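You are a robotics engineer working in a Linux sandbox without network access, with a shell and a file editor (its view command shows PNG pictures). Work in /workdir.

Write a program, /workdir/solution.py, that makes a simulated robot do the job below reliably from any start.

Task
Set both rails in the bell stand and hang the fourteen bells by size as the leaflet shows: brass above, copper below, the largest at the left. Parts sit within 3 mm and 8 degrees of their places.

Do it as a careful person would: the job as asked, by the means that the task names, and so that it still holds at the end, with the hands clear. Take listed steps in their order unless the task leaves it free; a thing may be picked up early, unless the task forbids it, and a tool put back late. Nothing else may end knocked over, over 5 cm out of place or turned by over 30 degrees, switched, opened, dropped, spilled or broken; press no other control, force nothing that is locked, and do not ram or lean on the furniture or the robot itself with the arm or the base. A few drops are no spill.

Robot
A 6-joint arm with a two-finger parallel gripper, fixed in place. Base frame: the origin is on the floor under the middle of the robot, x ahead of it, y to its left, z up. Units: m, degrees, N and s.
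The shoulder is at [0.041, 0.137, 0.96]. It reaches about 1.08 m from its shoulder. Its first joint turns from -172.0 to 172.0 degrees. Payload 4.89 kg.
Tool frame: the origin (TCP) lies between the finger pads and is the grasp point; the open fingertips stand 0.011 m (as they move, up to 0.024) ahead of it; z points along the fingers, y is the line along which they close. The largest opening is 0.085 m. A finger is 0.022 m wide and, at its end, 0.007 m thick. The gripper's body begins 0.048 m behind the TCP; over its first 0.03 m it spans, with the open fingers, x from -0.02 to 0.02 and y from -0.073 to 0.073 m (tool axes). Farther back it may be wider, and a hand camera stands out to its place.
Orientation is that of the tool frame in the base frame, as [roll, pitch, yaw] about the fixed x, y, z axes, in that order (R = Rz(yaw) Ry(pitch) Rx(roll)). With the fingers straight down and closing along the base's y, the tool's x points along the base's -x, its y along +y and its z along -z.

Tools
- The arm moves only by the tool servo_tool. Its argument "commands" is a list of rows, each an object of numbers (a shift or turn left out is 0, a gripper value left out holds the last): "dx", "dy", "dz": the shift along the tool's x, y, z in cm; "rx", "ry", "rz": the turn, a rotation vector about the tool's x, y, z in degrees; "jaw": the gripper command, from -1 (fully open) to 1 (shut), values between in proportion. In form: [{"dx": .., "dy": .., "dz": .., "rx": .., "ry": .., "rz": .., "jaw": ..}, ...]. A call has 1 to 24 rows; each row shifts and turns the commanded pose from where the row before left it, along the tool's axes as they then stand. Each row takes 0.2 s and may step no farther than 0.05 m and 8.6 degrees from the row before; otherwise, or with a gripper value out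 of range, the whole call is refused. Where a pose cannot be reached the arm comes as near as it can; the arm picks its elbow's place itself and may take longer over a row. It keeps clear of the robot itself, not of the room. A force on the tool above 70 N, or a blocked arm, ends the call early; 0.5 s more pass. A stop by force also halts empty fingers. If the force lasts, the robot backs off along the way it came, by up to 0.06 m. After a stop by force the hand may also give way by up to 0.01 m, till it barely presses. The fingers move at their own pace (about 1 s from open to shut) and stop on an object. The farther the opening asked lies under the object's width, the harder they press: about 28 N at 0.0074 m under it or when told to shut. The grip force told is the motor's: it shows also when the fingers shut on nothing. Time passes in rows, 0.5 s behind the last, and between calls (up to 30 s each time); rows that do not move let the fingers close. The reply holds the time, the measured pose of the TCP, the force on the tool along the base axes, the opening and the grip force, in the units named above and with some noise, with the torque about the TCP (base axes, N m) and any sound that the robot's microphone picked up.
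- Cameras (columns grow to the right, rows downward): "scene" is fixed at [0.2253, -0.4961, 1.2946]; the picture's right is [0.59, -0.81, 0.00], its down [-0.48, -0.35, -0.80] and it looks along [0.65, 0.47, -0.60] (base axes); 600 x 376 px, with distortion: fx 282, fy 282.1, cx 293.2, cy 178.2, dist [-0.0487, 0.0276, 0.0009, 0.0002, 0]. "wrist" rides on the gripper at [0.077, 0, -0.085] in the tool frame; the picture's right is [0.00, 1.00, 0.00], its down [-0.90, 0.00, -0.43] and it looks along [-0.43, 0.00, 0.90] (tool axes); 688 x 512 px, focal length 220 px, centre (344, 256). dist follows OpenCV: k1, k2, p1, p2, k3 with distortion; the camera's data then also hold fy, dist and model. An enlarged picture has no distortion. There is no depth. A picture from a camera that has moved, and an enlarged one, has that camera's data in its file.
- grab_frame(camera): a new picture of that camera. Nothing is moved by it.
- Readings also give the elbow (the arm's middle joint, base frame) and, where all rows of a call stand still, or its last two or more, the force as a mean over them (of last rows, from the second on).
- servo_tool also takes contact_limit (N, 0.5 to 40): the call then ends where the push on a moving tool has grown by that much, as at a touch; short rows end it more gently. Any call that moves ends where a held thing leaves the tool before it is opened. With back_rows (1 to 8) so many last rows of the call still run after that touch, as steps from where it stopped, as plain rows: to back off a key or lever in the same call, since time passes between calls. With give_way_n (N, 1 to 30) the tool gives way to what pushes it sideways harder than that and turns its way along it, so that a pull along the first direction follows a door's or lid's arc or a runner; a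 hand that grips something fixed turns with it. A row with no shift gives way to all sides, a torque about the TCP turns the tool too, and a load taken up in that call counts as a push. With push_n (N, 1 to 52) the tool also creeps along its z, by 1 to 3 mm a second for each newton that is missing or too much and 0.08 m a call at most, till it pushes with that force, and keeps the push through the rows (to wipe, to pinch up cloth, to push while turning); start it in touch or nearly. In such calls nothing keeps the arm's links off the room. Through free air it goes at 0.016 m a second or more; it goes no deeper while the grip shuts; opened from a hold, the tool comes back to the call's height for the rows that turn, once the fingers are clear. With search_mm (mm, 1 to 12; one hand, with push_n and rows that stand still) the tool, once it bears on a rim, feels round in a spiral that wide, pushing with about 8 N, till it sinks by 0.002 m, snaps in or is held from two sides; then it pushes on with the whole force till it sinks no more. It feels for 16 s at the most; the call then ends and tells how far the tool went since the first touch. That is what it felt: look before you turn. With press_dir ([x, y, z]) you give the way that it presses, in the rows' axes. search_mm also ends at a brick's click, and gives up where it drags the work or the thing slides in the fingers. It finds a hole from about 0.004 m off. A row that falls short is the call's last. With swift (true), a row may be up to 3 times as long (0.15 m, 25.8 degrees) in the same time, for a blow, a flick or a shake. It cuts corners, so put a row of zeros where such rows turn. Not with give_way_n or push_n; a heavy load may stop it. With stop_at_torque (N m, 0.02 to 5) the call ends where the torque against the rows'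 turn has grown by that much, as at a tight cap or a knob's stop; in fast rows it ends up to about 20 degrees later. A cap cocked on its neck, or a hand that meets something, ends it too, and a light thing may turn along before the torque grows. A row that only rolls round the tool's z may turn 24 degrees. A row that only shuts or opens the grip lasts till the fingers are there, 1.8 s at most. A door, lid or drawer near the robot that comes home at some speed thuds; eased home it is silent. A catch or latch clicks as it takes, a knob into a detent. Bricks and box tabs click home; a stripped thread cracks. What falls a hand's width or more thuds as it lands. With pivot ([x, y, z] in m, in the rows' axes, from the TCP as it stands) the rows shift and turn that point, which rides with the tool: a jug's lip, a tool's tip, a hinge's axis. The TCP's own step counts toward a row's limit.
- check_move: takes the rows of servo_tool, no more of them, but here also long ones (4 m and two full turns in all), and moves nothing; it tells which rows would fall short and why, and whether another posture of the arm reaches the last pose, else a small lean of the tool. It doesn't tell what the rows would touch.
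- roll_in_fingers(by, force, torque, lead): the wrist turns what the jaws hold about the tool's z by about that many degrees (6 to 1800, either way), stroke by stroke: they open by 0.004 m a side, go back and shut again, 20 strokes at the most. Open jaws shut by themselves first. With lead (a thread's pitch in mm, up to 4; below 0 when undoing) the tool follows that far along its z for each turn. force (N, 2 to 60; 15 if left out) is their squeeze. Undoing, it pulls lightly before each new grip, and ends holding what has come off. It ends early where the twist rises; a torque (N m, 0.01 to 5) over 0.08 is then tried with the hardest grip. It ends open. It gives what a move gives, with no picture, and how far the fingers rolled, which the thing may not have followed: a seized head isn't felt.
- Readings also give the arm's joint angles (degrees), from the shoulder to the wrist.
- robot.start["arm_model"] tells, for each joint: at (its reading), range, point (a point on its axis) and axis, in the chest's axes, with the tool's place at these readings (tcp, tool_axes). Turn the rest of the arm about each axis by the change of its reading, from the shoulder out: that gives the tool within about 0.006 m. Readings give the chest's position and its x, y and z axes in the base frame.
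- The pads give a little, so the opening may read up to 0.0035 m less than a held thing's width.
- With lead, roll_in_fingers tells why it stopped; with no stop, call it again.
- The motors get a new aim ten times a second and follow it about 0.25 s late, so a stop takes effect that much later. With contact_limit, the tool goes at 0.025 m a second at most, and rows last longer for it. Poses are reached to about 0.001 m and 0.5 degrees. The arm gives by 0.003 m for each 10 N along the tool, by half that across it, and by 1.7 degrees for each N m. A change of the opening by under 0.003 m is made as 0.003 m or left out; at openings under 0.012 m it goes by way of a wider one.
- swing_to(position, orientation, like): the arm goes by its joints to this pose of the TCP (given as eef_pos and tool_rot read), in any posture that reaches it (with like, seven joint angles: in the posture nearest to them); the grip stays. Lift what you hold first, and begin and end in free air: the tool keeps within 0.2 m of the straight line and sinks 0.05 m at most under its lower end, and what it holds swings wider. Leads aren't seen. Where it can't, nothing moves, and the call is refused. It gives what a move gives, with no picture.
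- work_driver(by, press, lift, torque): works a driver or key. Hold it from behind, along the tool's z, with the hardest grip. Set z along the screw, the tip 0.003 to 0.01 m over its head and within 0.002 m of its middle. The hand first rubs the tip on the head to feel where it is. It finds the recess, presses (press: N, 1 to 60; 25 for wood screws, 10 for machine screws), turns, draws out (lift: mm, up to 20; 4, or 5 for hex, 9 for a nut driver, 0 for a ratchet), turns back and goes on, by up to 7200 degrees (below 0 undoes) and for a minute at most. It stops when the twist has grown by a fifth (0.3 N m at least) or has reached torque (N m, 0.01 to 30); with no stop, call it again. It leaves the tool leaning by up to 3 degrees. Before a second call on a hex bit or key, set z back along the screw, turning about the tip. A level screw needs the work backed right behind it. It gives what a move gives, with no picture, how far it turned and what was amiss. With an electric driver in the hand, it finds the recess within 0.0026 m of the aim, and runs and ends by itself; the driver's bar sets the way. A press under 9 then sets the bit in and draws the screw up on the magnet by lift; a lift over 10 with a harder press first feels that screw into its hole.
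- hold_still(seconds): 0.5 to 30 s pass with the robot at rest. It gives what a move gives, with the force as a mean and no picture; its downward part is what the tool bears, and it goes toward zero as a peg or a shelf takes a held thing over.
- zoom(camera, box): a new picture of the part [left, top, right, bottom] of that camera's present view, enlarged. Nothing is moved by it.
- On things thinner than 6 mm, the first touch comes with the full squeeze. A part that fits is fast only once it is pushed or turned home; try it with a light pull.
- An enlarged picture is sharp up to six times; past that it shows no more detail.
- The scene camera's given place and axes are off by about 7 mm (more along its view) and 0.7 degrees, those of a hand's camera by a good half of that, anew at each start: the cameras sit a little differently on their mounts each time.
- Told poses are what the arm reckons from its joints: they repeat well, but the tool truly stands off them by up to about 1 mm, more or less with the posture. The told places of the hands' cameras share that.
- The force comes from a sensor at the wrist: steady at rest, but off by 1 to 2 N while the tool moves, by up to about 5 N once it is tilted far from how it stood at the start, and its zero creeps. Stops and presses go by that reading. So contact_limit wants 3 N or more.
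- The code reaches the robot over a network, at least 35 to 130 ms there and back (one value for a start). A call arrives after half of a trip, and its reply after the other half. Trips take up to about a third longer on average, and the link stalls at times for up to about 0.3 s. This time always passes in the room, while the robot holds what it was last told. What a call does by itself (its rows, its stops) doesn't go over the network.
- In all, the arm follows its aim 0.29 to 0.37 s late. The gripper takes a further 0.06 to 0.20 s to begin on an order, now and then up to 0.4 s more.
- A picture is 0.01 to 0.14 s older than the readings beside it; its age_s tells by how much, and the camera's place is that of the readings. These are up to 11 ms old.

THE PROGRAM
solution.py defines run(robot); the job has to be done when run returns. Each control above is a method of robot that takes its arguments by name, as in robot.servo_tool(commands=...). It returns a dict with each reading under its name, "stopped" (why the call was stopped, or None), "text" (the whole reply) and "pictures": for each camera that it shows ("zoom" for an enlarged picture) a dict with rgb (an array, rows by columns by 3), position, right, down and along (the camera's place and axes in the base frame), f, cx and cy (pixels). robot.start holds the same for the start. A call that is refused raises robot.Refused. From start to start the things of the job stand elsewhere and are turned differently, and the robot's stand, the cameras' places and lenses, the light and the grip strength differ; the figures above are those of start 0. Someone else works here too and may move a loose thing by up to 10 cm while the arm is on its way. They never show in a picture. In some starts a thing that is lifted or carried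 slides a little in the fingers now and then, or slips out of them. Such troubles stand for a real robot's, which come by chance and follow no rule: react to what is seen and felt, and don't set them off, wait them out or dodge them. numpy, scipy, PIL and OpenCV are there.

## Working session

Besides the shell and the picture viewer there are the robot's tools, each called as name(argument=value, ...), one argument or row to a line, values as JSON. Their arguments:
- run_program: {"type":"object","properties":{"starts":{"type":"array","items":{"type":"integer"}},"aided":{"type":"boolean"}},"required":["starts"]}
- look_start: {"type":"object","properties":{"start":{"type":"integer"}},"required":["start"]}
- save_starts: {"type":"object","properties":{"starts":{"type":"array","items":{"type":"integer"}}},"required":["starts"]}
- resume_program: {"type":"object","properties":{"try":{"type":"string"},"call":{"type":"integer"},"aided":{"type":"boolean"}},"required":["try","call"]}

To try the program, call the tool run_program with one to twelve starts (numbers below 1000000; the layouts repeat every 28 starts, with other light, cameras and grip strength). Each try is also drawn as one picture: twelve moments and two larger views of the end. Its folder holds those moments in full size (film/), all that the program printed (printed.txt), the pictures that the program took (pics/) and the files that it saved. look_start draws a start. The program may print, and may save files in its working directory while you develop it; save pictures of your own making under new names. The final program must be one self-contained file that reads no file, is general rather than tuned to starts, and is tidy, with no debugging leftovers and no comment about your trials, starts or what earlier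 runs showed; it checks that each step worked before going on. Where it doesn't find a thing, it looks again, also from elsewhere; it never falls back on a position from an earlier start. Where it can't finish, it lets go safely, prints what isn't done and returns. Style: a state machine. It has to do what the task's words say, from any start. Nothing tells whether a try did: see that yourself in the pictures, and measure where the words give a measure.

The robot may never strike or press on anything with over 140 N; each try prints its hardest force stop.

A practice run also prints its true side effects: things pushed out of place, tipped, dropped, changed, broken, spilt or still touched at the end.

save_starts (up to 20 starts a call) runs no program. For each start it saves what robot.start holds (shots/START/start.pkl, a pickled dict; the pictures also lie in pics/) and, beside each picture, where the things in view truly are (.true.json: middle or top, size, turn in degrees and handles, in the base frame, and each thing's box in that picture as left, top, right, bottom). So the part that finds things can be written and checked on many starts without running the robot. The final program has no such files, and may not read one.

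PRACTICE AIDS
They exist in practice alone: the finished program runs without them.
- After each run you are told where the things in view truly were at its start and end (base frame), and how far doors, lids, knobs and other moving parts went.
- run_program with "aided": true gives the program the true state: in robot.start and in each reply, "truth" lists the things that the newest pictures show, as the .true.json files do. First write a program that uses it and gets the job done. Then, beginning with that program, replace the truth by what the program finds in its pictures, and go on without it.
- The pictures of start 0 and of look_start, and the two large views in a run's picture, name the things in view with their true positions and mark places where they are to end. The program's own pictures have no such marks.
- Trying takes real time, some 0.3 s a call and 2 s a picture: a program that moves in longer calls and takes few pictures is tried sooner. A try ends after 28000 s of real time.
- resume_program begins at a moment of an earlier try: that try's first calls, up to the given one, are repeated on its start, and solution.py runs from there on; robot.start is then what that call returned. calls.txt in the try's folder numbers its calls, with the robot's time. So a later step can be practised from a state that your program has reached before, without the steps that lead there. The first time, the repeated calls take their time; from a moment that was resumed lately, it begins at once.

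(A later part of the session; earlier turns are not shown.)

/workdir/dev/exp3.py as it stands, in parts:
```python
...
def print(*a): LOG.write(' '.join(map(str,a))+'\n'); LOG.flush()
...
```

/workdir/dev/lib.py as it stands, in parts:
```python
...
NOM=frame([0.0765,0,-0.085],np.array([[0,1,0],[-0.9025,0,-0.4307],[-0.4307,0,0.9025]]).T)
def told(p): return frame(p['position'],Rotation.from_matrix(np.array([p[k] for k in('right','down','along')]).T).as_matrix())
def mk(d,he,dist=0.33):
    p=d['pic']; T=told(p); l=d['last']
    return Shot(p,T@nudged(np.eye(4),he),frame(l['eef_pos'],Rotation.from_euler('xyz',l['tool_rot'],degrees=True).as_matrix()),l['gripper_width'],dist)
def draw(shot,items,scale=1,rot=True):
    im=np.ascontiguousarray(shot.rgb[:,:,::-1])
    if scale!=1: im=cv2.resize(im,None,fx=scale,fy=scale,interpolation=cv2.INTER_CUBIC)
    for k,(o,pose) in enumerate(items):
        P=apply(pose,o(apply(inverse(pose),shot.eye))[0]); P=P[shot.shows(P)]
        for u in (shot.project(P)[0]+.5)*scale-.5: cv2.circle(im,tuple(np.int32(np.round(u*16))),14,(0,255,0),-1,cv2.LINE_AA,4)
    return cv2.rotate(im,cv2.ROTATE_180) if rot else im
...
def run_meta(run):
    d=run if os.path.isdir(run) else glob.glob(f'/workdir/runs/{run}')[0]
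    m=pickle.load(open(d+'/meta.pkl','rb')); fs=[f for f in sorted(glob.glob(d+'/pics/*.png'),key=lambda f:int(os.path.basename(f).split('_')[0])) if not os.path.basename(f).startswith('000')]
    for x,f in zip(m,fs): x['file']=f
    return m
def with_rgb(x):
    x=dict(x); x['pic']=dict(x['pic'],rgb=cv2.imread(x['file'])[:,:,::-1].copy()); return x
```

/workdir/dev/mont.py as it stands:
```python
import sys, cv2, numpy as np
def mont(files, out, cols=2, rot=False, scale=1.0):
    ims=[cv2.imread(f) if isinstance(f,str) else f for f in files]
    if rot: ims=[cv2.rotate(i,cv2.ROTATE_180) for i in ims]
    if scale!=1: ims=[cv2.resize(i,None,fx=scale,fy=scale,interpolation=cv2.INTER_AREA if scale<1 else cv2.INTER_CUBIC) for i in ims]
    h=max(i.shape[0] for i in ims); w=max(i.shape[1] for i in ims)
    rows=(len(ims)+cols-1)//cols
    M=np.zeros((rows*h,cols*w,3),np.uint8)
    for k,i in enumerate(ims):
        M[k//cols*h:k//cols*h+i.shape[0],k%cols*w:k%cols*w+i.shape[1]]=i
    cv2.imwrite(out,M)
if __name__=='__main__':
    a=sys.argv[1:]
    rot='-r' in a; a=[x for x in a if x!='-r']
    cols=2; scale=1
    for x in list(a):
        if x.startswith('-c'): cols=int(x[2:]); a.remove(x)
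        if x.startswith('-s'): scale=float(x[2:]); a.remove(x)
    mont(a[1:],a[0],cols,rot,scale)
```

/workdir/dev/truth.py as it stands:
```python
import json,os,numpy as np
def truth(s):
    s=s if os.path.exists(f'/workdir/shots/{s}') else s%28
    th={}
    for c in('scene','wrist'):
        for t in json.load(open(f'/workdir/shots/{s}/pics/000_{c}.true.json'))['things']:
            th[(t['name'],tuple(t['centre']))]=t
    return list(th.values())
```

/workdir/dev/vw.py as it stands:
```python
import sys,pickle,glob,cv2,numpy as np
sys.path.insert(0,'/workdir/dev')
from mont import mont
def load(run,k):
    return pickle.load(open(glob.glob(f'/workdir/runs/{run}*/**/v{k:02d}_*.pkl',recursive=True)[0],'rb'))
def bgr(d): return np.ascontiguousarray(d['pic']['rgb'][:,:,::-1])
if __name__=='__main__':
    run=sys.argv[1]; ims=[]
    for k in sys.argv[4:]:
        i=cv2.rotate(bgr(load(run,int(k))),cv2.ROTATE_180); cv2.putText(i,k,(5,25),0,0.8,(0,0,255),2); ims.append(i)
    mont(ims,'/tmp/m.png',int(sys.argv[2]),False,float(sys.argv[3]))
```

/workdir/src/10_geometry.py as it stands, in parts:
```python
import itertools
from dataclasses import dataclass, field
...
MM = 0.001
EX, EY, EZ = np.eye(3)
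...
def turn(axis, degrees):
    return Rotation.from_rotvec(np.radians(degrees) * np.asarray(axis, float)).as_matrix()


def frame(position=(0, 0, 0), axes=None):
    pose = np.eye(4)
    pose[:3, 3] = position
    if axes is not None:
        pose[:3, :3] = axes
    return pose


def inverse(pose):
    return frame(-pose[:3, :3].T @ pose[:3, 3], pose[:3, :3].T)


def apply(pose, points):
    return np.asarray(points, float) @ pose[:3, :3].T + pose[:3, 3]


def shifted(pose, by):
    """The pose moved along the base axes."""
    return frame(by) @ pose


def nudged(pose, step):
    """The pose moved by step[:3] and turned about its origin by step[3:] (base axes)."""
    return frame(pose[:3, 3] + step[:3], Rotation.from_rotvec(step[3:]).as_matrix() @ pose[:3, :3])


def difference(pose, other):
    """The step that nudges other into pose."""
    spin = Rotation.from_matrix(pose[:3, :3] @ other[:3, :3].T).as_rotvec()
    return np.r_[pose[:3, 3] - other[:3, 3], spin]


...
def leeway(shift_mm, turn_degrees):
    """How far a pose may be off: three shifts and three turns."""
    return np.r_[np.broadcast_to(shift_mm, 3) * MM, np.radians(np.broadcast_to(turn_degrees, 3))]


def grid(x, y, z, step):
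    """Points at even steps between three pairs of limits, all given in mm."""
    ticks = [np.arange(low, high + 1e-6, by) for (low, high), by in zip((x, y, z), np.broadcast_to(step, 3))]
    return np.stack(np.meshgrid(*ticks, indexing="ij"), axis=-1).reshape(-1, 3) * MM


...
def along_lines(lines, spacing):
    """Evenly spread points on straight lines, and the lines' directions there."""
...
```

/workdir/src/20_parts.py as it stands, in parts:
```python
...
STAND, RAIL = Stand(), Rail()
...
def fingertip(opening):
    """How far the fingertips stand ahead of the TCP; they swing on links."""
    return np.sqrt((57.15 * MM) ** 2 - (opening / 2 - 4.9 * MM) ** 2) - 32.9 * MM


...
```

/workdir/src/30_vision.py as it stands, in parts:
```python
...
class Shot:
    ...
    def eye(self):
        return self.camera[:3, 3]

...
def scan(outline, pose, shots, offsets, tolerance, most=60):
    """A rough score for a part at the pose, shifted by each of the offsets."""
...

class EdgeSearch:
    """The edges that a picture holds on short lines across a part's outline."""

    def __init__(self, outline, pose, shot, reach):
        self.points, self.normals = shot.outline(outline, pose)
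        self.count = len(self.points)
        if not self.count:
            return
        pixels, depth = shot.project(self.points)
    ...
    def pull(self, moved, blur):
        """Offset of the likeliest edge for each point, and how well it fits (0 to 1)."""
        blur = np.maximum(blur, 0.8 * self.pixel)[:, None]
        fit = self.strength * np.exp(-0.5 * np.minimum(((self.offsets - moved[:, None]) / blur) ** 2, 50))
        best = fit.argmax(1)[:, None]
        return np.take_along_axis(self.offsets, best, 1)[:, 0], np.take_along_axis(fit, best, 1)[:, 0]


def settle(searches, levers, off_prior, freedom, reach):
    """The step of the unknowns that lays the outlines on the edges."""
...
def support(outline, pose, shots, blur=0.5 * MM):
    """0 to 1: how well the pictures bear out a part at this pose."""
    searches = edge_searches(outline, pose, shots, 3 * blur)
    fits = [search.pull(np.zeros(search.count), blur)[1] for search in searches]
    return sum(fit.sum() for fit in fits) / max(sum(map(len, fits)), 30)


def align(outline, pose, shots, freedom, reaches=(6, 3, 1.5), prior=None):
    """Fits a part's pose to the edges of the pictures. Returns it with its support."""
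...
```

View /tmp/a.png

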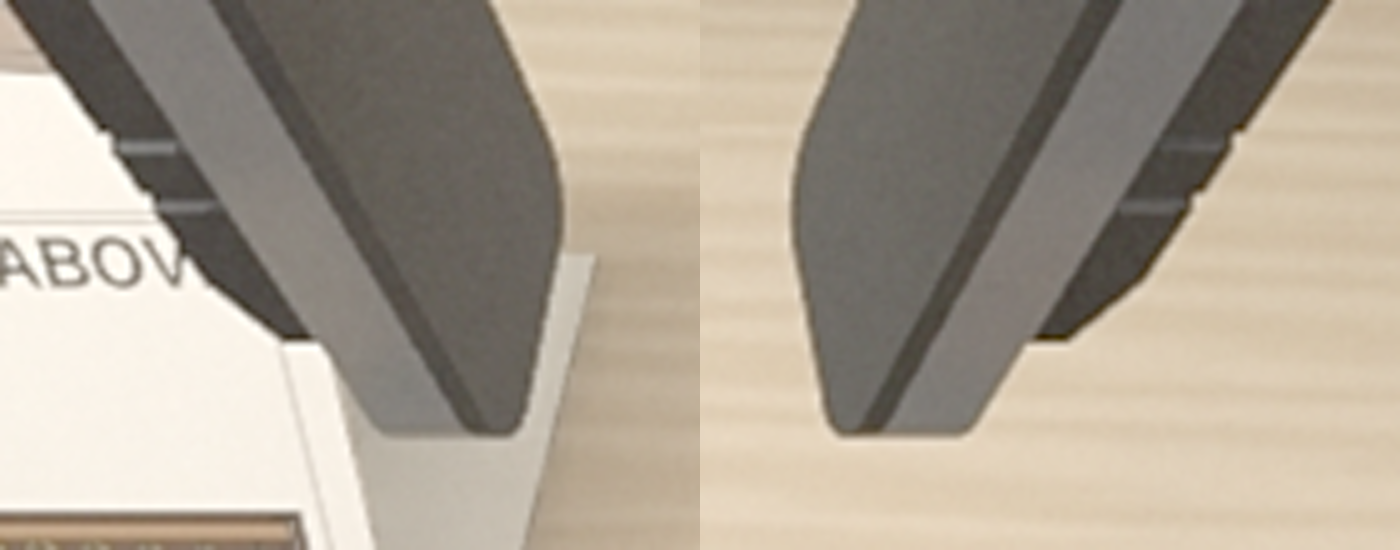

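```bash
cd /workdir; cat >> src/20_parts.py <<'EOF'


def pad_outline(opening):
    """The borders of both finger pads that the wrist camera sees against the room."""
    half, tip = opening / 2 / MM, fingertip(opening) / MM
    lines = np.array([[(-11, half, tip - 24), (-11, half, tip - 4)],
                      [(-7.5, half, tip), (7.5, half, tip)],
                      [(10.5, half + 1, tip - 1.3), (10.5, half + 6.5, tip - 1.3)]]) * MM
    return along_lines(np.r_[lines, lines * (1, -1, 1)], 1 * MM)
EOF
cat >> src/30_vision.py <<'EOF'


def calibrate(stand, shots, fingers=True):
    """Fits the stand's pose together with the way the camera sits on its mount.

    The shots are corrected in place. Returns the stand's pose and the correction.
    """
    prior, correction = stand, np.eye(4)
    freedom = np.r_[leeway(20, (0.05, 0.05, 5)), leeway(4, 0.6)]
    for reach in np.array([16, 12, 8, 6, 4, 3, 2, 1.5]) * MM:
        searches, levers = [], []
        for shot in shots:
            pads = copy.copy(shot)
            pads.screens = []
            sights = [(1, EdgeSearch(STAND.outline, stand, shot, reach))]
            if reach < 7 * MM and fingers:
                sights.append((0, EdgeSearch(lambda eye: pad_outline(shot.opening), shot.tool, pads, reach / 2)))
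            for on_stand, search in sights:
                if search.count:
                    on_camera = search.levers(shot.eye).reshape(-1, 2, 3) @ shot.camera[:3, :3]
                    levers.append(np.c_[on_stand * search.levers(stand[:3, 3]), -on_camera.reshape(-1, 6)])
                    searches.append(search)
        off_prior = np.r_[difference(stand, prior), difference(correction, np.eye(4))]
        step = settle(searches, levers, off_prior, freedom, reach)
        stand, change = nudged(stand, step[:6]), nudged(np.eye(4), step[6:])
        correction = correction @ change
        for shot in shots:
            shot.camera = shot.camera @ change
    return stand, correction
EOF
sed -i 's/^import itertools/import copy\nimport itertools/' src/10_geometry.py
cat > dev/t5.py <<'EOF'
exec(open('/workdir/dev/lib.py').read())
out={}
for st in (6,9,18,21,23,25):
    m=run_meta(f'009_start{st}'); t=[t for t in m[0]['truth'] if t['name']=='bell stand'][0]
    S=frame([*t['centre'][:2],0.74],turn(EZ,t['yaw']+90))
    for fing in (False,True):
        shots=[mk(with_rgb(x),np.zeros(6)) for x in m if x['tag']=='cal']; t0=time.time()
        P,c=calibrate(nudged(S,leeway((10,6,0),(0,0,2))),shots,fing)
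        d=difference(c,np.eye(4))*1000
        print(st,fing,(difference(P,S)*1000).round(1),d.round(1),round(support(STAND.outline,P,shots),2),round(time.time()-t0,2))
        sh=copy.copy(shots[2]); sh.screens=[]; e=EdgeSearch(lambda e:pad_outline(sh.opening),sh.tool,sh,0.002); o,f=e.pull(np.zeros(e.count),0.001)
        L=apply(inverse(sh.tool),e.points); N=e.normals@sh.tool[:3,:3]; sg=np.sign(((L-np.c_[0*L[:,0],np.sign(L[:,1])*0.046,0*L[:,0]])*N).sum(1))
        print('      ',[round(float(np.median((o*sg)[k&(s*L[:,1]>0)]))*1000,2) for k in (L[:,0]<-0.0105,abs(L[:,0])<0.008,L[:,0]>0.01) for s in(1,-1)],sh.opening)
    out[st]=(P,difference(c,np.eye(4)))
pickle.dump(out,open('/workdir/dev/cal009.pkl','wb'))
EOF
python dev/t5.py
```

```text
6 False [ 7.6 -1.9  2.1 -0.1  0.  32.2] [-3.7 -2.4 -2.3 -2.8  1.2 -5.6] 0.27 0.21
       [0.34, 1.56, 1.17, 0.58, 0.27, 0.79] 0.0853
6 True [ 7.4 -1.4 -0.2 -0.  -0.  42.1] [ -1.3  -3.4  -0.9  -1.9  -1.1 -13.9] 0.26 0.23
       [-0.1, 0.03, -0.15, -1.15, -1.21, 1.7] 0.0853
9 False [-0.2  2.  -0.3 -0.3 -0.2 -0.7] [-3.2  1.8 -1.7  8.2 -3.  -0.2] 0.39 0.22
       [0.64, 1.09, 1.18, -1.2, 0.09, 0.42] 0.0853
9 True [-0.5  1.9 -1.6  0.1 -0.5  2.2] [-2.2  2.5 -1.  11.1 -4.6 -5.6] 0.39 0.22
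       [-0.09, -0.66, 0.63, -0.12, 0.15, -0.02] 0.0853
18 False [ 0.1  1.5 -0.1  0.5 -0.1  8.6] [ 0.5 -3.4 -4.   3.3 -7.2  1.9] 0.56 0.22
       [-1.08, 1.02, -0.39, 1.68, 0.14, 0.11] 0.0852
18 True [ 0.1  1.5  0.6  0.6 -0.1 10.1] [-1.1 -3.4 -4.7  1.6 -3.3  1.4] 0.55 0.22
       [-0.19, 0.05, 0.22, 0.47, -0.28, -0.24] 0.0852
21 False [14.  -0.9  0.8  0.2 -0.  67.4] [ 5.4  0.8 -1.2 -7.7 -7.1 -3.1] 0.23 0.2
       [-0.62, 0.39, -1.5, -0.79, 0.98, 0.38] 0.0853
21 True [13.8 -0.7 -1.7  0.1 -0.  72.8] [ 4.1 -0.2  1.4 -4.2 -2.4 -5.8] 0.23 0.22
       [-0.17, -0.13, 0.16, 0.06, -0.39, -0.75] 0.0853
23 False [11.7 -0.8  1.4 -0.  -0.1 47. ] [-0.1  3.3 -8.  -4.4 -8.8  2.5] 0.25 0.21
       [-1.12, 1.66, 0.15, 0.17, -1.08, -0.31] 0.0851
23 True [11.8 -2.1 -1.2  0.1 -0.1 51.8] [-2.3  0.5 -5.  -8.2 -3.5 -0.4] 0.23 0.22
       [-0.23, 0.04, 0.06, 0.17, -0.76, -0.77] 0.0851
25 False [ 1.   2.2 -0.1  0.   0.1 17.8] [-3.3 -1.7 -2.7 -0.7  3.2  2.4] 0.38 0.21
       [-1.16, -0.36, -0.77, -0.32, -0.21, -0.53] 0.0851
25 True [ 1.3  1.7 -1.  -0.   0.1 20. ] [-3.8 -2.1 -1.5 -0.3  4.3  1.2] 0.37 0.22
       [-0.89, -0.48, 0.02, -0.08, 0.43, 0.08] 0.0851
```

```bash
cd /workdir; python - <<'EOF'
p='/workdir/src/30_vision.py'; s=open(p).read()
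s=s.replace('''class EdgeSearch:''','''def best_guesses(outline, poses, shots, offsets, tolerance, most=60):
    """Each of the poses at its best offset, with its score; the best comes first."""
    guesses = []
    for pose in poses:
        scores = scan(outline, pose, shots, offsets, tolerance, most)
        guesses.append((scores.max(), shifted(pose, offsets[scores.argmax()])))
    return sorted(guesses, key=lambda guess: -guess[0])


class EdgeSearch:''')
s=s.replace('''        best = fit.argmax(1)[:, None]
''','''        best = (fit * self.strength ** np.minimum(blur / self.pixel[:, None] - 0.8, 4)).argmax(1)[:, None]
''')
open(p,'w').write(s)
p='/workdir/dev/t5.py'; s=open(p).read()
s=s.replace("P,c=calibrate(nudged(S,leeway((10,6,0),(0,0,2))),shots,fing)","""P=nudged(S,leeway((10,6,0),(0,0,2.3)))
        P=best_guesses(STAND.outline,[P@frame(axes=turn(EZ,a)) for a in np.arange(-4,4.1,0.7)],shots,grid((-18,18),(-18,18),(-9,9),3),0.004,200)[0][1]
        P,c=calibrate(P,shots,fing)""")
open(p,'w').write(s)
EOF
sed -i 's/\[16, 12, 8, 6, 4, 3, 2, 1.5\]/[12, 9, 6, 6, 4, 3, 2, 1.5]/' src/30_vision.py; python dev/t5.py
```

```text
6 False [-0.5 -0.8  0.5  0.2  0.1 -0.5] [-1.1 -4.1  1.4 -0.   2.1  0.2] 0.47 0.94
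       [0.23, -0.13, 0.66, 0.18, -0.44, -0.53] 0.0853
6 True [-0.7 -0.8  1.1  0.1  0.2  0. ] [-0.7 -4.6  0.7 -2.7  1.3 -0.5] 0.47 0.89
       [-0.25, -0.04, 0.12, 0.18, -0.43, -0.6] 0.0853
9 False [-0.1 -0.8 -0.6 -0.4 -0.1 -2.9] [-2.5  0.4  1.9  5.2 -7.1  2.5] 0.45 0.88
       [0.86, -1.66, -1.23, 0.31, 1.53, 2.08] 0.0853
9 True [ 0.5 -0.4  0.6 -0.2 -0.4  2.9] [-2.4  2.3  1.2  7.7 -3.8 -1.2] 0.44 0.84
       [0.84, -0.58, 1.56, 0.31, 0.02, 0.23] 0.0853
18 False [ 0.1  1.5 -0.1  0.5 -0.1  8.6] [ 0.4 -3.4 -4.   3.3 -7.1  2. ] 0.53 0.82
       [-1.03, 0.99, -0.36, 1.63, 0.09, 0.08] 0.0852
18 True [ 0.1  1.5  0.7  0.6 -0.1 10.5] [-1.1 -3.4 -4.7  1.5 -3.1  1.2] 0.53 0.86
       [-0.19, 0.04, 0.21, 0.45, -0.3, -0.26] 0.0852
21 False [ 0.3  0.1 -0.5  0.4 -0.1  2.1] [ 4.6  0.7  2.8 -4.3 -3.4 -3.3] 0.47 0.85
       [0.21, 0.74, 0.18, 0.69, -1.2, -1.36] 0.0853
21 True [-0.   0.1 -0.5  0.2  0.1  1.3] [ 4.5 -0.6  2.4 -8.3 -3.6 -2.8] 0.47 0.86
       [-0.03, 0.09, 0.33, 0.49, -0.43, -0.56] 0.0853
23 False [ 0.1 -0.4 -0.2  0.   0.2 -4.5] [-2.4  0.6 -4.2 -8.4 -0.7  1.8] 0.46 0.9
       [-0.13, 0.36, 0.09, 0.67, -0.91, -0.69] 0.0851
23 True [-0.  -0.5  0.1  0.1  0.3 -4.9] [ -2.5   0.1  -4.5 -10.1  -1.    2.2] 0.46 0.92
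       [-0.16, 0.07, 0.11, 0.44, -0.75, -0.48] 0.0851
25 False [-1.3  1.   0.3 -0.1  0.1  1.3] [-3.  -2.  -0.6 -1.4  1.8  8.5] 0.54 0.91
       [-0.66, -0.23, 0.04, 0.44, 0.21, 0.33] 0.0851
25 True [-1.3  1.   0.4 -0.1  0.1  1.9] [-3.5 -1.6 -0.5 -0.2  3.2  8.1] 0.54 0.94
       [-0.19, -0.43, 0.34, 0.14, -0.03, 0.07] 0.0851/workdir/src/30_vision.py:132: RuntimeWarning: divide by zero encountered in power
  best = (fit * self.strength ** np.minimum(blur / self.pixel[:, None] - 0.8, 4)).argmax(1)[:, None]
/workdir/src/30_vision.py:132: RuntimeWarning: invalid value encountered in multiply
  best = (fit * self.strength ** np.minimum(blur / self.pixel[:, None] - 0.8, 4)).argmax(1)[:, None]
```

```bash
cd /workdir; sed -i 's/np.minimum(blur \/ self.pixel\[:, None\] - 0.8, 4)/np.clip(blur \/ self.pixel[:, None] - 1, 0, 4)/' src/30_vision.py; cat > dev/t6.py <<'EOF'
exec(open('/workdir/dev/lib.py').read())
cal=pickle.load(open('/workdir/dev/cal009.pkl','rb'))
st=int(sys.argv[1]); m=run_meta(f'009_start{st}'); P,he=cal[st]
shots=[mk(with_rgb(x),he) for x in m if x['tag']=='cal']
for s,x in zip(shots,m[1:]): print(x['pic']['age_s'],support(STAND.outline,P,[s]),(lambda r:((difference(r[0],P)*1000).round(1),r[1]))(align(STAND.outline,P,[s],leeway(5,1))))
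mont([draw(s,[(STAND.outline,P)],1.15) for s in shots],'/tmp/a.png',2)
EOF
python dev/t6.py 9
```

```text
0.028 0.4607835549679267 (array([-0.9,  0.4,  0.2, -2.5,  3.4, -3. ]), np.float64(0.48511019848856385))
0.034 0.4002732208606169 (array([ 0.1, -1.4, -0.9, -8.8, -1. ,  5.1]), np.float64(0.5332244127333436))
0.052 0.49373628921829965 (array([ 0.8, -0.5, -0.8, -3.9, -4.6, -1. ]), np.float64(0.5624660133802778))
0.036 0.5177086040071035 (array([ 0.2,  0.2, -0.1, -1.3,  2. , -2.2]), np.float64(0.5165026897759484))
```

View /tmp/a.png

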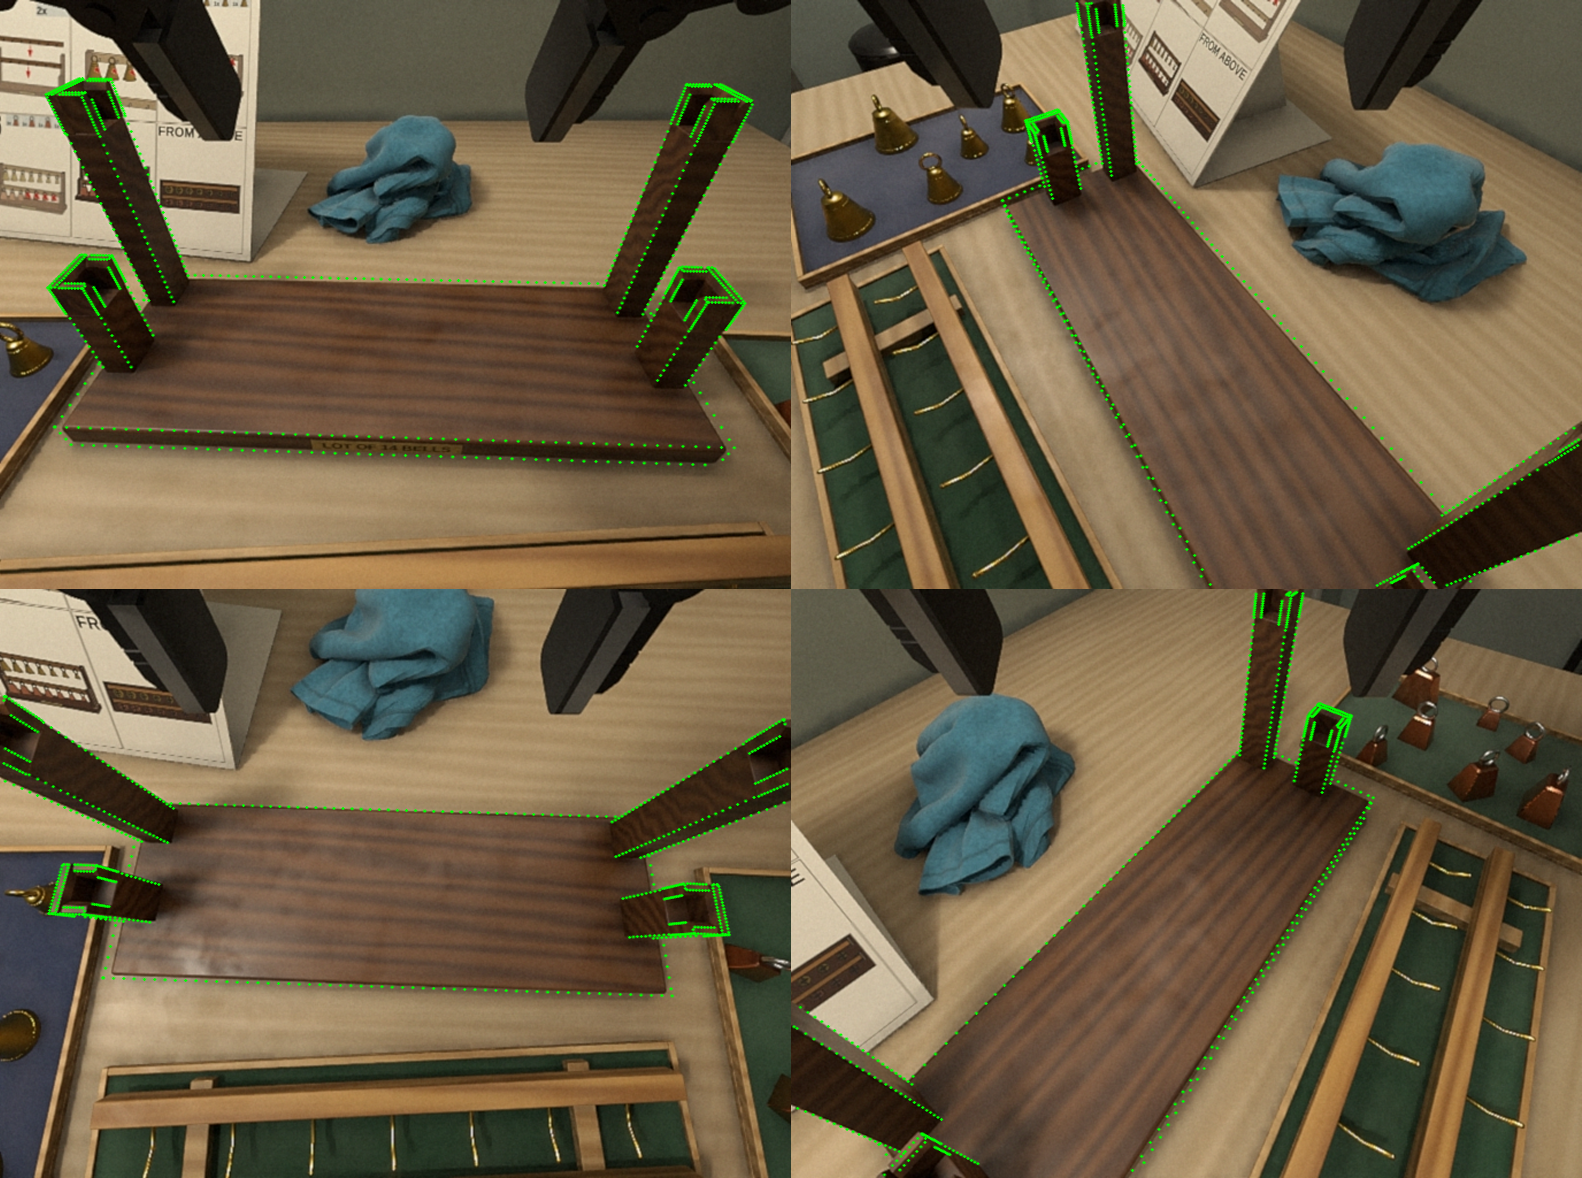

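```bash
cd /workdir; cat dev/ba.py | head -60; python - <<'EOF'
exec(open('/workdir/dev/lib.py').read())
print([ (s,t['size']) for s in range(28) for t in truth(s) if t['name']=='bell stand'])
print([ (s,t['size']) for s in range(0,28,3) for t in truth(s) if t['name']=='hook rail'])
for st in (6,9,18,21,23,25): print(st,run_meta(f'009_start{st}')[0]['pic'])
EOF
```

```text
import sys; sys.path.insert(0,'/workdir/dev')
from vw import *
from scipy.spatial.transform import Rotation as Rot
from scipy.optimize import least_squares
import time
ks=[k for k in range(0,52) if k not in (37,38)]
D=[load('005',k) for k in ks]
sift=cv2.SIFT_create(contrastThreshold=0.02)
F=[]
for d in D:
    p=d['pic']; g=cv2.cvtColor(p['rgb'],cv2.COLOR_RGB2GRAY)
    kp,de=sift.detectAndCompute(g,None)
    uv=np.array([k.pt for k in kp])-0.25+0.5
    n=(uv-[p['cx'],p['cy']])/p['f']
    ok=(n[:,1]<0.15)
    F.append((n[ok],de[ok],np.array([k.size for k in kp])[ok]))
A=np.array([[d['pic'][k] for k in('right','down','along')] for d in D]); C=np.array([d['pic']['position'] for d in D]); f=np.array([d['pic']['f'] for d in D])
A=np.array([Rot.from_matrix(a).as_matrix() for a in A])
bf=cv2.BFMatcher(); M=[]
for i in range(len(D)):
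    for j in range(i):
        if np.linalg.norm(C[i]-C[j])<0.02 or len(F[i][0])<3 or len(F[j][0])<3: continue
        for m,n in bf.knnMatch(F[i][1],F[j][1],k=2):
            if m.distance<0.7*n.distance: M.append((i,j,*F[i][0][m.queryIdx],*F[j][0][m.trainIdx],F[i][2][m.queryIdx],F[j][2][m.trainIdx]))
M=np.array(M); print(len(M))
def res(x,M):
    I=M[:,0].astype(int);J=M[:,1].astype(int)
    dR=Rot.from_rotvec(x[3:6]).as_matrix()
    def ray(I,n):
        n=n*(1+x[6]+x[7]*(n**2).sum(1,keepdims=True))
        r=np.c_[n,np.ones(len(n))]@dR.T
        r=np.einsum('nij,ni->nj',A[I],r)
        return C[I]+np.einsum('nij,i->nj',A[I],x[:3]),r/np.linalg.norm(r,axis=1,keepdims=True)
    c1,r1=ray(I,M[:,2:4]);c2,r2=ray(J,M[:,4:6])
    n=np.cross(r1,r2); s=np.linalg.norm(n,axis=1); b=c2-c1
    t1=(np.cross(b,r2)*n).sum(1)/s**2;t2=(np.cross(b,r1)*n).sum(1)/s**2
    gap=(b*n).sum(1)/s
    sig=np.sqrt((t1/f[I]*(0.25+M[:,6]*0.05))**2+(t2/f[J]*(0.25+M[:,7]*0.05))**2+0.0002**2)
    return gap/sig,gap,t1,t2,c1+r1*t1[:,None]
x=np.zeros(8)
r,gap,t1,t2,P=res(x,M); M=M[(abs(gap)<0.015)&(t1>0.05)&(t2>0.05)&(t1<1.5)]; print(len(M))
for n in (6,7,8):
    s=least_squares(lambda y:res(np.r_[y,np.zeros(8-n)],M)[0],np.zeros(n),loss='soft_l1',x_scale=1e-3)
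    s=least_squares(lambda y:res(np.r_[y,np.zeros(8-n)],M)[0],s.x,loss='cauchy',x_scale=1e-3)
    x=np.r_[s.x,np.zeros(8-n)];r,gap,t1,t2,P=res(x,M)
    print((x*1000).round(2),np.median(abs(r)),np.median(abs(gap)),(np.sqrt(np.diag(np.linalg.inv(s.jac.T@s.jac)))*1000).round(2))
    ok=abs(r)<2; z=P[ok,2]; print(np.histogram(z,np.arange(0.734,0.765,0.001))[0], np.median(z[abs(z)<0.05]))
[(0, [0.44, 0.144, 0.211]), (1, [0.44, 0.144, 0.211]), (2, [0.44, 0.144, 0.211]), (3, [0.44, 0.144, 0.211]), (4, [0.44, 0.144, 0.211]), (5, [0.44, 0.144, 0.211]), (6, [0.44, 0.144, 0.211]), (7, [0.44, 0.144, 0.211]), (8, [0.44, 0.144, 0.211]), (9, [0.44, 0.144, 0.211]), (10, [0.44, 0.144, 0.211]), (11, [0.44, 0.144, 0.211]), (12, [0.44, 0.144, 0.211]), (13, [0.44, 0.144, 0.211]), (14, [0.44, 0.144, 0.211]), (15, [0.44, 0.144, 0.211]), (16, [0.44, 0.144, 0.211]), (17, [0.44, 0.144, 0.211]), (18, [0.44, 0.144, 0.211]), (19, [0.44, 0.144, 0.211]), (20, [0.44, 0.144, 0.211]), (21, [0.44, 0.144, 0.211]), (22, [0.44, 0.144, 0.211]), (23, [0.44, 0.144, 0.211]), (24, [0.44, 0.144, 0.211]), (25, [0.44, 0.144, 0.211]), (26, [0.44, 0.144, 0.211]), (27, [0.44, 0.144, 0.211])]
[(0, [0.41, 0.051, 0.022]), (0, [0.41, 0.051, 0.022]), (3, [0.41, 0.051, 0.022]), (3, [0.41, 0.051, 0.022]), (6, [0.41, 0.051, 0.022]), (6, [0.41, 0.051, 0.022]), (9, [0.41, 0.051, 0.022]), (9, [0.41, 0.051, 0.022]), (12, [0.41, 0.051, 0.022]), (12, [0.41, 0.051, 0.022]), (15, [0.41, 0.051, 0.022]), (15, [0.41, 0.051, 0.022]), (18, [0.41, 0.051, 0.022]), (18, [0.41, 0.051, 0.022]), (21, [0.41, 0.051, 0.022]), (21, [0.41, 0.051, 0.022]), (24, [0.41, 0.051, 0.022]), (24, [0.41, 0.051, 0.022]), (27, [0.41, 0.051, 0.022]), (27, [0.41, 0.051, 0.022])]
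6 {'position': array([ 0.4466, -0.0013,  1.2   ]), 'right': array([-0.0003,  1.    ,  0.0031]), 'down': array([ 0.6755, -0.0021,  0.7375]), 'along': array([ 0.7375,  0.0023, -0.6755]), 'f': 219.6, 'cx': 344.0, 'cy': 256.0, 'age_s': 0.038}
9 {'position': array([0.4465, 0.0004, 1.2001]), 'right': array([ 0.002 ,  1.    , -0.0038]), 'down': array([0.6765, 0.0015, 0.7364]), 'along': array([ 0.7364, -0.004 , -0.6765]), 'f': 219.6, 'cx': 344.0, 'cy': 256.0, 'age_s': 0.045}
18 {'position': array([0.446 , 0.0014, 1.2002]), 'right': array([0.0036, 1.    , 0.002 ]), 'down': array([ 0.6727, -0.0038,  0.7399]), 'along': array([ 0.7399, -0.0014, -0.6727]), 'f': 219.6, 'cx': 344.0, 'cy': 256.0, 'age_s': 0.098}
21 {'position': array([ 0.4478, -0.0004,  1.2003]), 'right': array([0.0002, 1.    , 0.0011]), 'down': array([ 0.6762, -0.001 ,  0.7367]), 'along': array([ 0.7367,  0.0007, -0.6762]), 'f': 219.6, 'cx': 344.0, 'cy': 256.0, 'age_s': 0.03}
23 {'position': array([ 0.4472, -0.0001,  1.2012]), 'right': array([-0.0006,  1.    , -0.0002]), 'down': array([0.6784, 0.0006, 0.7347]), 'along': array([ 0.7347,  0.0003, -0.6784]), 'f': 219.6, 'cx': 344.0, 'cy': 256.0, 'age_s': 0.023}
25 {'position': array([0.4457, 0.0002, 1.2002]), 'right': array([-0.0053,  1.    , -0.0032]), 'down': array([0.6767, 0.0059, 0.7362]), 'along': array([ 0.7363,  0.0017, -0.6768]), 'f': 219.6, 'cx': 344.0, 'cy': 256.0, 'age_s': 0.031}
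```

```bash
cd /workdir; python - <<'EOF'
s=open('dev/ba.py').read()
s=s.replace("from vw import *","exec(open('/workdir/dev/lib.py').read())").replace("""ks=[k for k in range(0,52) if k not in (37,38)]
D=[load('005',k) for k in ks]""","D=[with_rgb(x) for x in run_meta(sys.argv[1]) if x['tag']!='held']")
s=s.replace("n=n*(1+x[6]","n=(n+x[8:10])*(1+x[6]").replace("np.zeros(8","np.zeros(10").replace("for n in (6,7,8)","for n in (6,7,8,10)")
s=s.replace("    ok=abs(r)<2; z=P[ok,2]; print(np.histogram(z,np.arange(0.734,0.765,0.001))[0], np.median(z[abs(z)<0.05]))\n","")
s=s.replace("np.median(abs(r)),np.median(abs(gap))","np.median(abs(r)).round(3),(1000*np.median(abs(gap))).round(3)")
open('dev/ba2.py','w').write(s)
EOF
for s in 9 6 21 23; do python dev/ba2.py 009_start$s; done
```

```text
5221
1234
[-2.41  1.76  0.69  5.98 -9.37 -0.47  0.    0.    0.    0.  ] 1.829 1.486 [0.27 0.32 0.23 0.81 0.63 0.35]
[ -1.71   1.86  -3.12   5.34 -10.7   -0.95 -10.82   0.     0.     0.  ] 1.842 1.463 [0.22 0.37 0.64 0.91 0.53 0.31 1.7 ]
[ -1.7    1.89  -3.3    5.48 -10.72  -0.97 -11.08  -0.79   0.     0.  ] 1.831 1.449 [0.22 0.39 0.76 0.98 0.54 0.31 1.8  1.81]
[-1.04  1.43  1.85 18.94 -6.68 -1.37  2.81 -3.87 -6.12 15.83] 1.797 1.34 [0.27 0.34 0.79 2.03 0.99 0.3  2.07 1.98 1.24 2.17]
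5129
1488
[-1.55 -4.29  0.65  0.22  2.68 -0.18  0.    0.    0.    0.  ] 0.891 0.761 [0.19 0.23 0.18 0.62 0.43 0.23]
[-1.54 -4.25  0.14  0.25  2.66 -0.22 -1.43  0.    0.    0.  ] 0.895 0.752 [0.19 0.24 0.56 0.62 0.43 0.23 1.5 ]
[-1.59 -4.15 -0.82  0.56  2.78 -0.29 -2.96 -3.48  0.    0.  ] 0.894 0.735 [0.19 0.25 0.67 0.63 0.43 0.23 1.59 1.46]
[-1.5  -3.94 -2.82 -4.72  2.83 -0.12 -7.94 -2.25 -0.34 -5.84] 0.898 0.723 [0.2  0.25 0.81 1.71 0.64 0.24 1.94 1.54 0.83 1.77]
5109
1437
[ 4.91  0.65  1.47 -4.96 -4.68 -2.19  0.    0.    0.    0.  ] 0.842 0.727 [0.2  0.27 0.19 0.6  0.42 0.22]
[ 4.91  0.69  0.71 -5.03 -4.61 -2.28 -2.11  0.    0.    0.  ] 0.836 0.72 [0.21 0.27 0.54 0.6  0.44 0.23 1.41]
[ 4.9   0.69  0.61 -5.   -4.6  -2.28 -2.23 -0.37  0.    0.  ] 0.85 0.722 [0.21 0.28 0.66 0.62 0.44 0.23 1.48 1.5 ]
[ 5.09  0.73  0.31 -6.62 -4.12 -2.21 -3.01  0.35 -1.05 -1.78] 0.853 0.739 [0.27 0.28 0.72 1.73 0.71 0.25 1.69 1.75 1.06 1.77]
4956
1378
[-2.68  0.71 -5.13 -8.37 -0.86 -0.68  0.    0.    0.    0.  ] 0.981 0.777 [0.19 0.26 0.17 0.69 0.42 0.22]
[-2.67  0.7  -5.03 -8.39 -0.88 -0.66  0.29  0.    0.    0.  ] 0.984 0.78 [0.19 0.27 0.48 0.69 0.43 0.22 1.27]
[-2.67  0.76 -5.35 -8.18 -0.87 -0.72 -0.22 -1.1   0.    0.  ] 0.993 0.774 [0.19 0.28 0.64 0.76 0.44 0.23 1.46 1.41]
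[ -2.7    1.    -6.39 -10.94  -0.66  -0.58  -2.87  -0.18  -0.18  -3.39] 0.979 0.783 [0.21 0.31 0.86 1.68 0.7  0.25 2.05 1.44 0.85 1.81]
```

```bash
cd /workdir; python - <<'EOF'
exec(open('/workdir/dev/lib.py').read())
for st in (9,6):
    m=run_meta(f'009_start{st}')
    for x in m[:11]:
        l=x['last']; T=frame(l['eef_pos'],Rotation.from_euler('xyz',l['tool_rot'],degrees=True).as_matrix())
        print(st,x['tag'],(difference(inverse(T)@told(x['pic']),NOM)*1000).round(1),x['pic']['age_s'],x['pic']['f'],x['pic']['cx'],x['pic']['cy'],cv2.imread(x['file']).shape)
cal=pickle.load(open('/workdir/dev/cal009.pkl','rb'))
st=9; m=run_meta(f'009_start{st}'); P,he=cal[st]
shots=[mk(with_rgb(x),he) for x in m if x['tag']=='cal']
a=draw(shots[0],[(STAND.outline,P)],5); b=draw(shots[2],[(STAND.outline,P)],5)
mont([a[1500:2100,200:900],a[1500:2100,2600:3300],b[1150:1750,200:900],b[1250:1850,2500:3200]],'/tmp/a.png',2)
EOF
```

```text
9 over [ 0.6 -0.5 -0.1 -1.  -0.3  0.4] 0.045 219.6 344.0 256.0 (512, 688, 3)
9 cal [ 0.9 -0.3 -0.2 -0.7 -2.1 -0.3] 0.028 356.4 345.6 331.5 (512, 688, 3)
9 cal [ 0.6  0.4 -0.4  1.8  0.3 -0.2] 0.034 429.2 345.0 347.8 (512, 688, 3)
9 cal [ 0.8 -0.8  0.  -0.4 -1.8  0.7] 0.052 393.2 344.0 340.1 (512, 688, 3)
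9 cal [-0.2 -0.8 -0.4 -0.9  0.7 -0.6] 0.036 428.1 345.0 349.6 (512, 688, 3)
9 rails [-0.  -0.6  0.2 -0.8  0.3 -0. ] 0.024 397.3 342.2 338.3 (512, 688, 3)
9 rails [ 0.8 -0.4  0.3  0.  -1.2  0.2] 0.053 354.7 343.2 332.7 (512, 688, 3)
9 rails [ 0.9  0.1  0.1  1.2 -0.5  0.8] 0.048 394.6 344.0 341.3 (512, 688, 3)
9 brass [ 0.3 -0.9 -0.3 -2.1  0.4 -0.7] 0.039 447.0 344.0 350.7 (512, 688, 3)
9 brass [ 0.9 -0.3 -0.1  0.3 -1.   0.8] 0.034 448.0 343.0 350.9 (512, 688, 3)
9 brass [ 0.3  0.1 -0.2  0.4 -0.   0.7] 0.052 448.4 345.0 352.0 (512, 688, 3)
6 over [ 0.3 -0.9 -0.3 -0.1 -0.  -0.7] 0.038 219.6 344.0 256.0 (512, 688, 3)
6 cal [ 0.1 -0.7 -0.2  0.4  0.5  0.2] 0.048 357.2 343.2 330.8 (512, 688, 3)
6 cal [ 1.  -0.3 -0.6  0.3  1.4 -0.9] 0.035 429.2 344.0 347.8 (512, 688, 3)
6 cal [ 0.1 -0.7 -0.2  0.   1.3 -1.5] 0.021 393.2 344.0 340.1 (512, 688, 3)
6 cal [-0.3 -0.6 -0.1  0.8  0.2 -0.7] 0.041 429.2 344.0 347.8 (512, 688, 3)
6 rails [ 0.1 -0.5  0.3 -0.1  0.1  0.3] 0.02 395.6 344.0 340.6 (512, 688, 3)
6 rails [ 0.7 -0.6  0.  -0.3  0.  -0.3] 0.03 355.5 344.8 330.5 (512, 688, 3)
6 rails [ 0.7 -0.3 -0.3 -1.4 -0.1  0.5] 0.031 395.6 342.2 340.6 (512, 688, 3)
6 brass [-0.1 -0.6 -0.  -0.9  0.6 -0.3] 0.047 447.0 344.0 350.7 (512, 688, 3)
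6 brass [ 0.5 -0.5 -0.4  0.6  0.2  0.4] 0.034 448.0 343.0 352.9 (512, 688, 3)
6 brass [ 0.5 -0.1 -0.3 -0.2  0.1  0. ] 0.034 448.4 343.0 349.9 (512, 688, 3)
```

View /tmp/a.png

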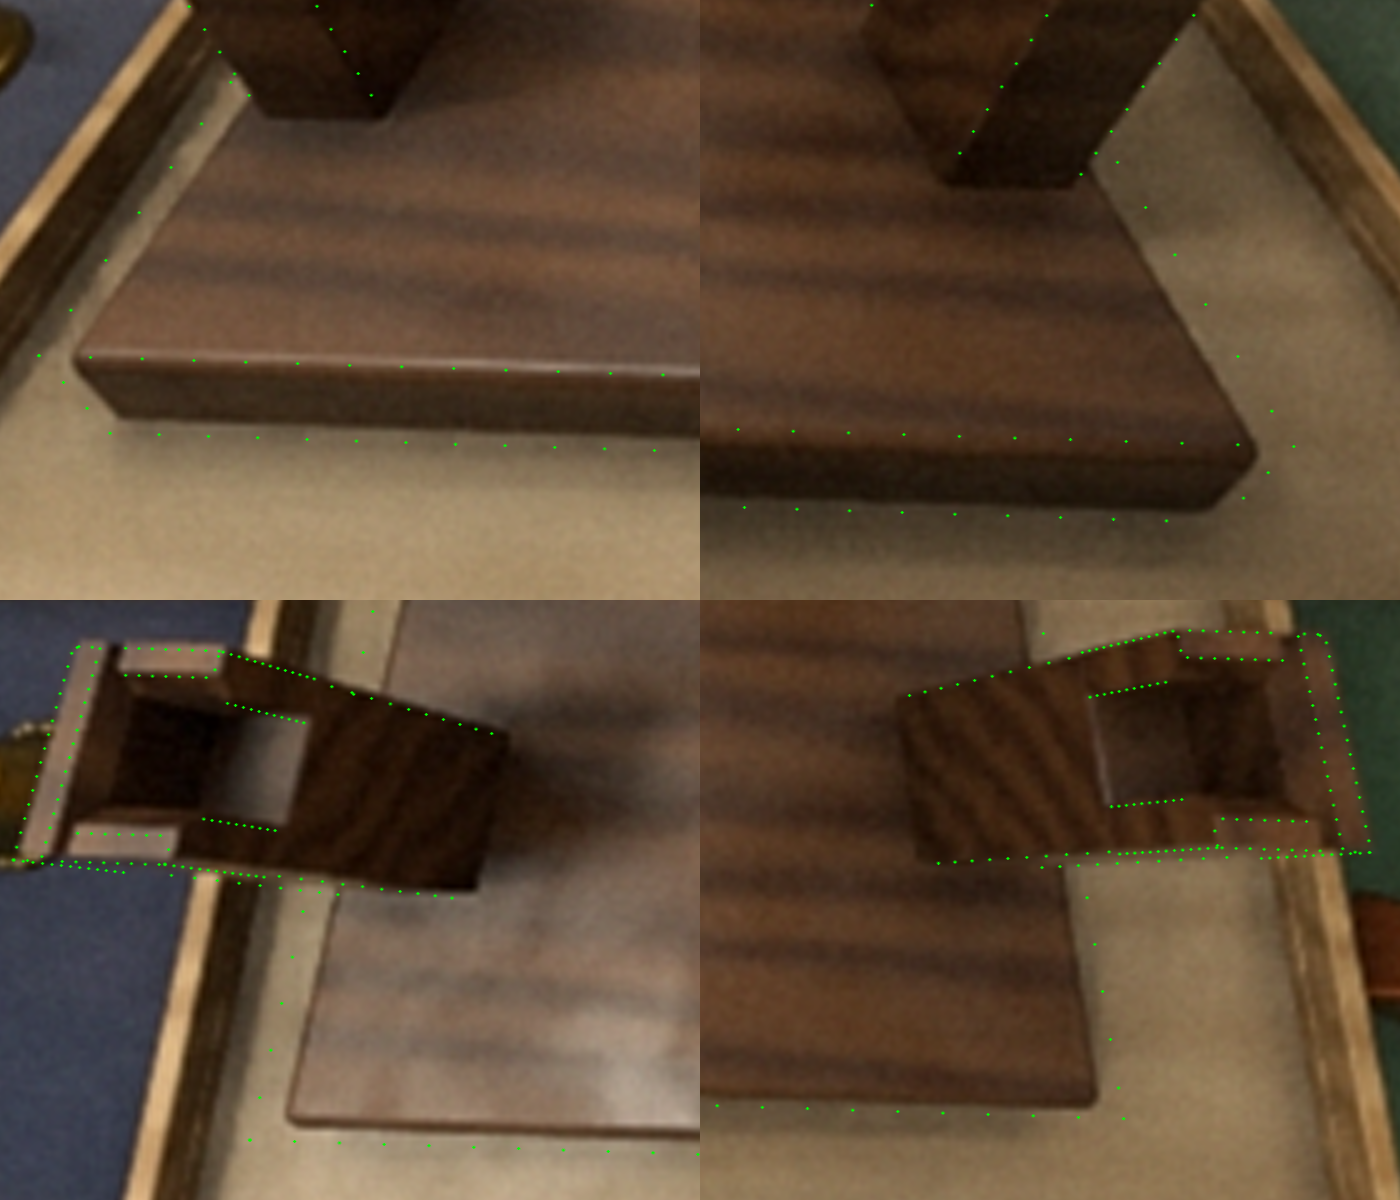

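```bash
cd /workdir; python - <<'EOF'
exec(open('/workdir/dev/lib.py').read())
for st in (6,9,18,21,23,25):
    m=run_meta(f'009_start{st}'); A=[];b=[];rr=[]
    for x in m:
        l=x['last']; T=frame(l['eef_pos'],Rotation.from_euler('xyz',l['tool_rot'],degrees=True).as_matrix())
        A.append(np.c_[T[:3,:3],np.eye(3)]); b.append(x['pic']['position']-T[:3,3]); rr.append(difference(told(x['pic']),T@NOM)[3:])
    A=np.vstack(A);b=np.concatenate(b); s=np.linalg.lstsq(A,b,rcond=None)[0]; r=(b-A@s).reshape(-1,3)*1000
    print(st,(s*1000).round(2),r.std(0).round(2),(np.mean(rr,0)*1000).round(2),(np.std(rr,0)*1000).round(2))
    if st==9: print(r.T.round(1))
EOF
```

```text
6 [ 76.87  -0.   -84.69  -0.08  -0.7    0.57] [0.15 0.15 0.17] [0.05 0.63 0.38] [0.65 0.39 0.5 ]
9 [ 76.75  -0.08 -84.73  -0.43  -0.44   0.33] [0.19 0.17 0.28] [ 0.17 -0.84 -0.05] [0.79 0.67 0.6 ]
[[-0.1 -0.3 -0.3 -0.1 -0.1  0.2 -0.2 -0.1 -0.3 -0.1  0.2  0.2 -0.1  0.   0.2  0.3  0.1  0.3 -0.   0.1  0.2  0.3 -0.1 -0.5  0.1 -0.1 -0.1  0.2 -0.1 -0.1  0.2]
 [-0.   0.2  0.2 -0.3 -0.1 -0.1  0.1  0.1 -0.   0.1  0.3 -0.  -0.  -0.1 -0.3 -0.1 -0.2 -0.3  0.2 -0.   0.   0.1 -0.2  0.  -0.2  0.1 -0.2 -0.   0.3  0.1  0.2]
 [-0.1 -0.2  0.2 -0.   0.4 -0.2 -0.3 -0.3  0.2  0.1  0.1  0.4 -0.  -0.2  0.2  0.3 -0.1  0.1  0.2 -0.3  0.5  0.2 -0.9  0.3  0.3 -0.3 -0.  -0.1 -0.3  0.2  0. ]]
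18 [ 76.86   0.03 -84.41  -0.23   0.67   0.75] [0.19 0.16 0.18] [ 0.54 -2.61 -0.78] [0.63 0.55 0.53]
21 [ 76.77  -0.   -84.75   0.67   0.02   0.43] [0.17 0.12 0.13] [0.33 0.82 0.84] [0.64 0.51 0.66]
23 [ 76.75  -0.09 -84.71   0.51   0.22   0.41] [0.18 0.18 0.18] [-1.27 -0.35 -0.13] [0.58 0.85 0.52]
25 [ 76.94   0.01 -84.25  -0.8    0.37   1.1 ] [0.13 0.15 0.17] [-0.54 -0.42 -0.02] [0.54 0.49 0.48]
```

```bash
cd /workdir; cat > dev/t7.py <<'EOF'
exec(open('/workdir/dev/lib.py').read())
cal=pickle.load(open('/workdir/dev/cal009.pkl','rb'))
# per model line: 2-D offset that best explains strong edges, per start
groups={'end top':lambda L:(abs(L[:,1])>0.2195)&(L[:,2]>0.0235)&(L[:,2]<0.025),'front top':lambda L:(L[:,0]<-0.071)&(abs(L[:,2]-0.024)<1e-4)&(abs(L[:,1])<0.219),'front bot':lambda L:(L[:,0]<-0.071)&(L[:,2]<1e-4),'back top':lambda L:(L[:,0]>0.071)&(abs(L[:,2]-0.024)<1e-4)&(abs(L[:,1])<0.219),
 'outer hi':lambda L:(abs(abs(L[:,1])-0.2124)<1e-4)&(L[:,2]>0.2109),'outer lo':lambda L:(abs(abs(L[:,1])-0.2124)<1e-4)&(abs(L[:,2]-0.111)<1e-4)}
for st in (6,9,18,21,23,25):
    m=run_meta(f'009_start{st}'); P,he=cal[st]
    shots=[mk(with_rgb(x),he) for x in m if x['tag']=='cal']; row=[]
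    for g,fn in groups.items():
        r=[]
        for sh in shots:
            e=EdgeSearch(STAND.outline,P,sh,0.007); L=apply(inverse(P),e.points); k=fn(L)
            sg=np.sign(((L-[0,0,0.012])*(e.normals@P[:3,:3])).sum(1))
            r.append(round(float(np.mean((e.offsets[:,0]*sg)[k]))*1000,1) if k.sum()>3 else None)
        row.append(f'{g} {r}')
    print(st,' '.join(row))
EOF
python dev/t7.py
```

```text
6 end top [-3.0, 1.5, -2.9, -2.7] front top [0.8, -1.0, -1.4, -0.5] front bot [-2.0, -4.0, -4.0, -1.8] back top [-3.2, -1.8, -1.0, -1.6] outer hi [-1.3, None, None, None] outer lo [-1.3, -1.3, -1.7, 1.0]
9 end top [-1.2, 2.5, -0.0, -4.2] front top [0.9, -0.1, -1.8, -0.5] front bot [-2.0, -2.3, None, -3.2] back top [-3.5, -3.2, -0.3, -0.3] outer hi [-1.1, None, None, None] outer lo [-0.6, -4.1, -1.6, 0.2]
18 end top [-0.5, -8869.5, -2.7, -1.7] front top [1.0, -1.4, -1.3, 0.7] front bot [-1.9, -4.8, -4.0, -0.6] back top [-2.8, -1.4, -1.1, -1.4] outer hi [-1.8, None, -0.5, None] outer lo [-0.6, -1.1, -2.6, -0.3]
21 end top [-3.2, -4089.7, -2.4, -2.0] front top [0.4, -0.9, -1.4, 0.6] front bot [-1.9, -4.0, None, -1.7] back top [-3.3, -1.8, -0.5, -1.4] outer hi [-1.4, None, None, None] outer lo [-1.4, -1.9, -1.7, 2.5]
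23 end top [-2.2, -1.0, -0.9, 3.1] front top [0.5, -1.1, -1.2, 0.1] front bot [-2.2, -4.2, -3.3, -2.2] back top [-3.1, -1.8, -1.2, -1.2] outer hi [-1.5, -0.4, -0.1, -0.4] outer lo [-0.6, -1.8, -1.7, -1.7]
25 end top [-0.7, 0.7, -2.6, -0.2] front top [1.1, -0.5, 0.1, 0.5] front bot [-2.0, -3.5, -2.1, -1.6] back top [-3.4, -2.1, -1.6, -1.6] outer hi [-1.5, None, -0.3, None] outer lo [-1.2, -2.4, -1.6, 2.3]
```

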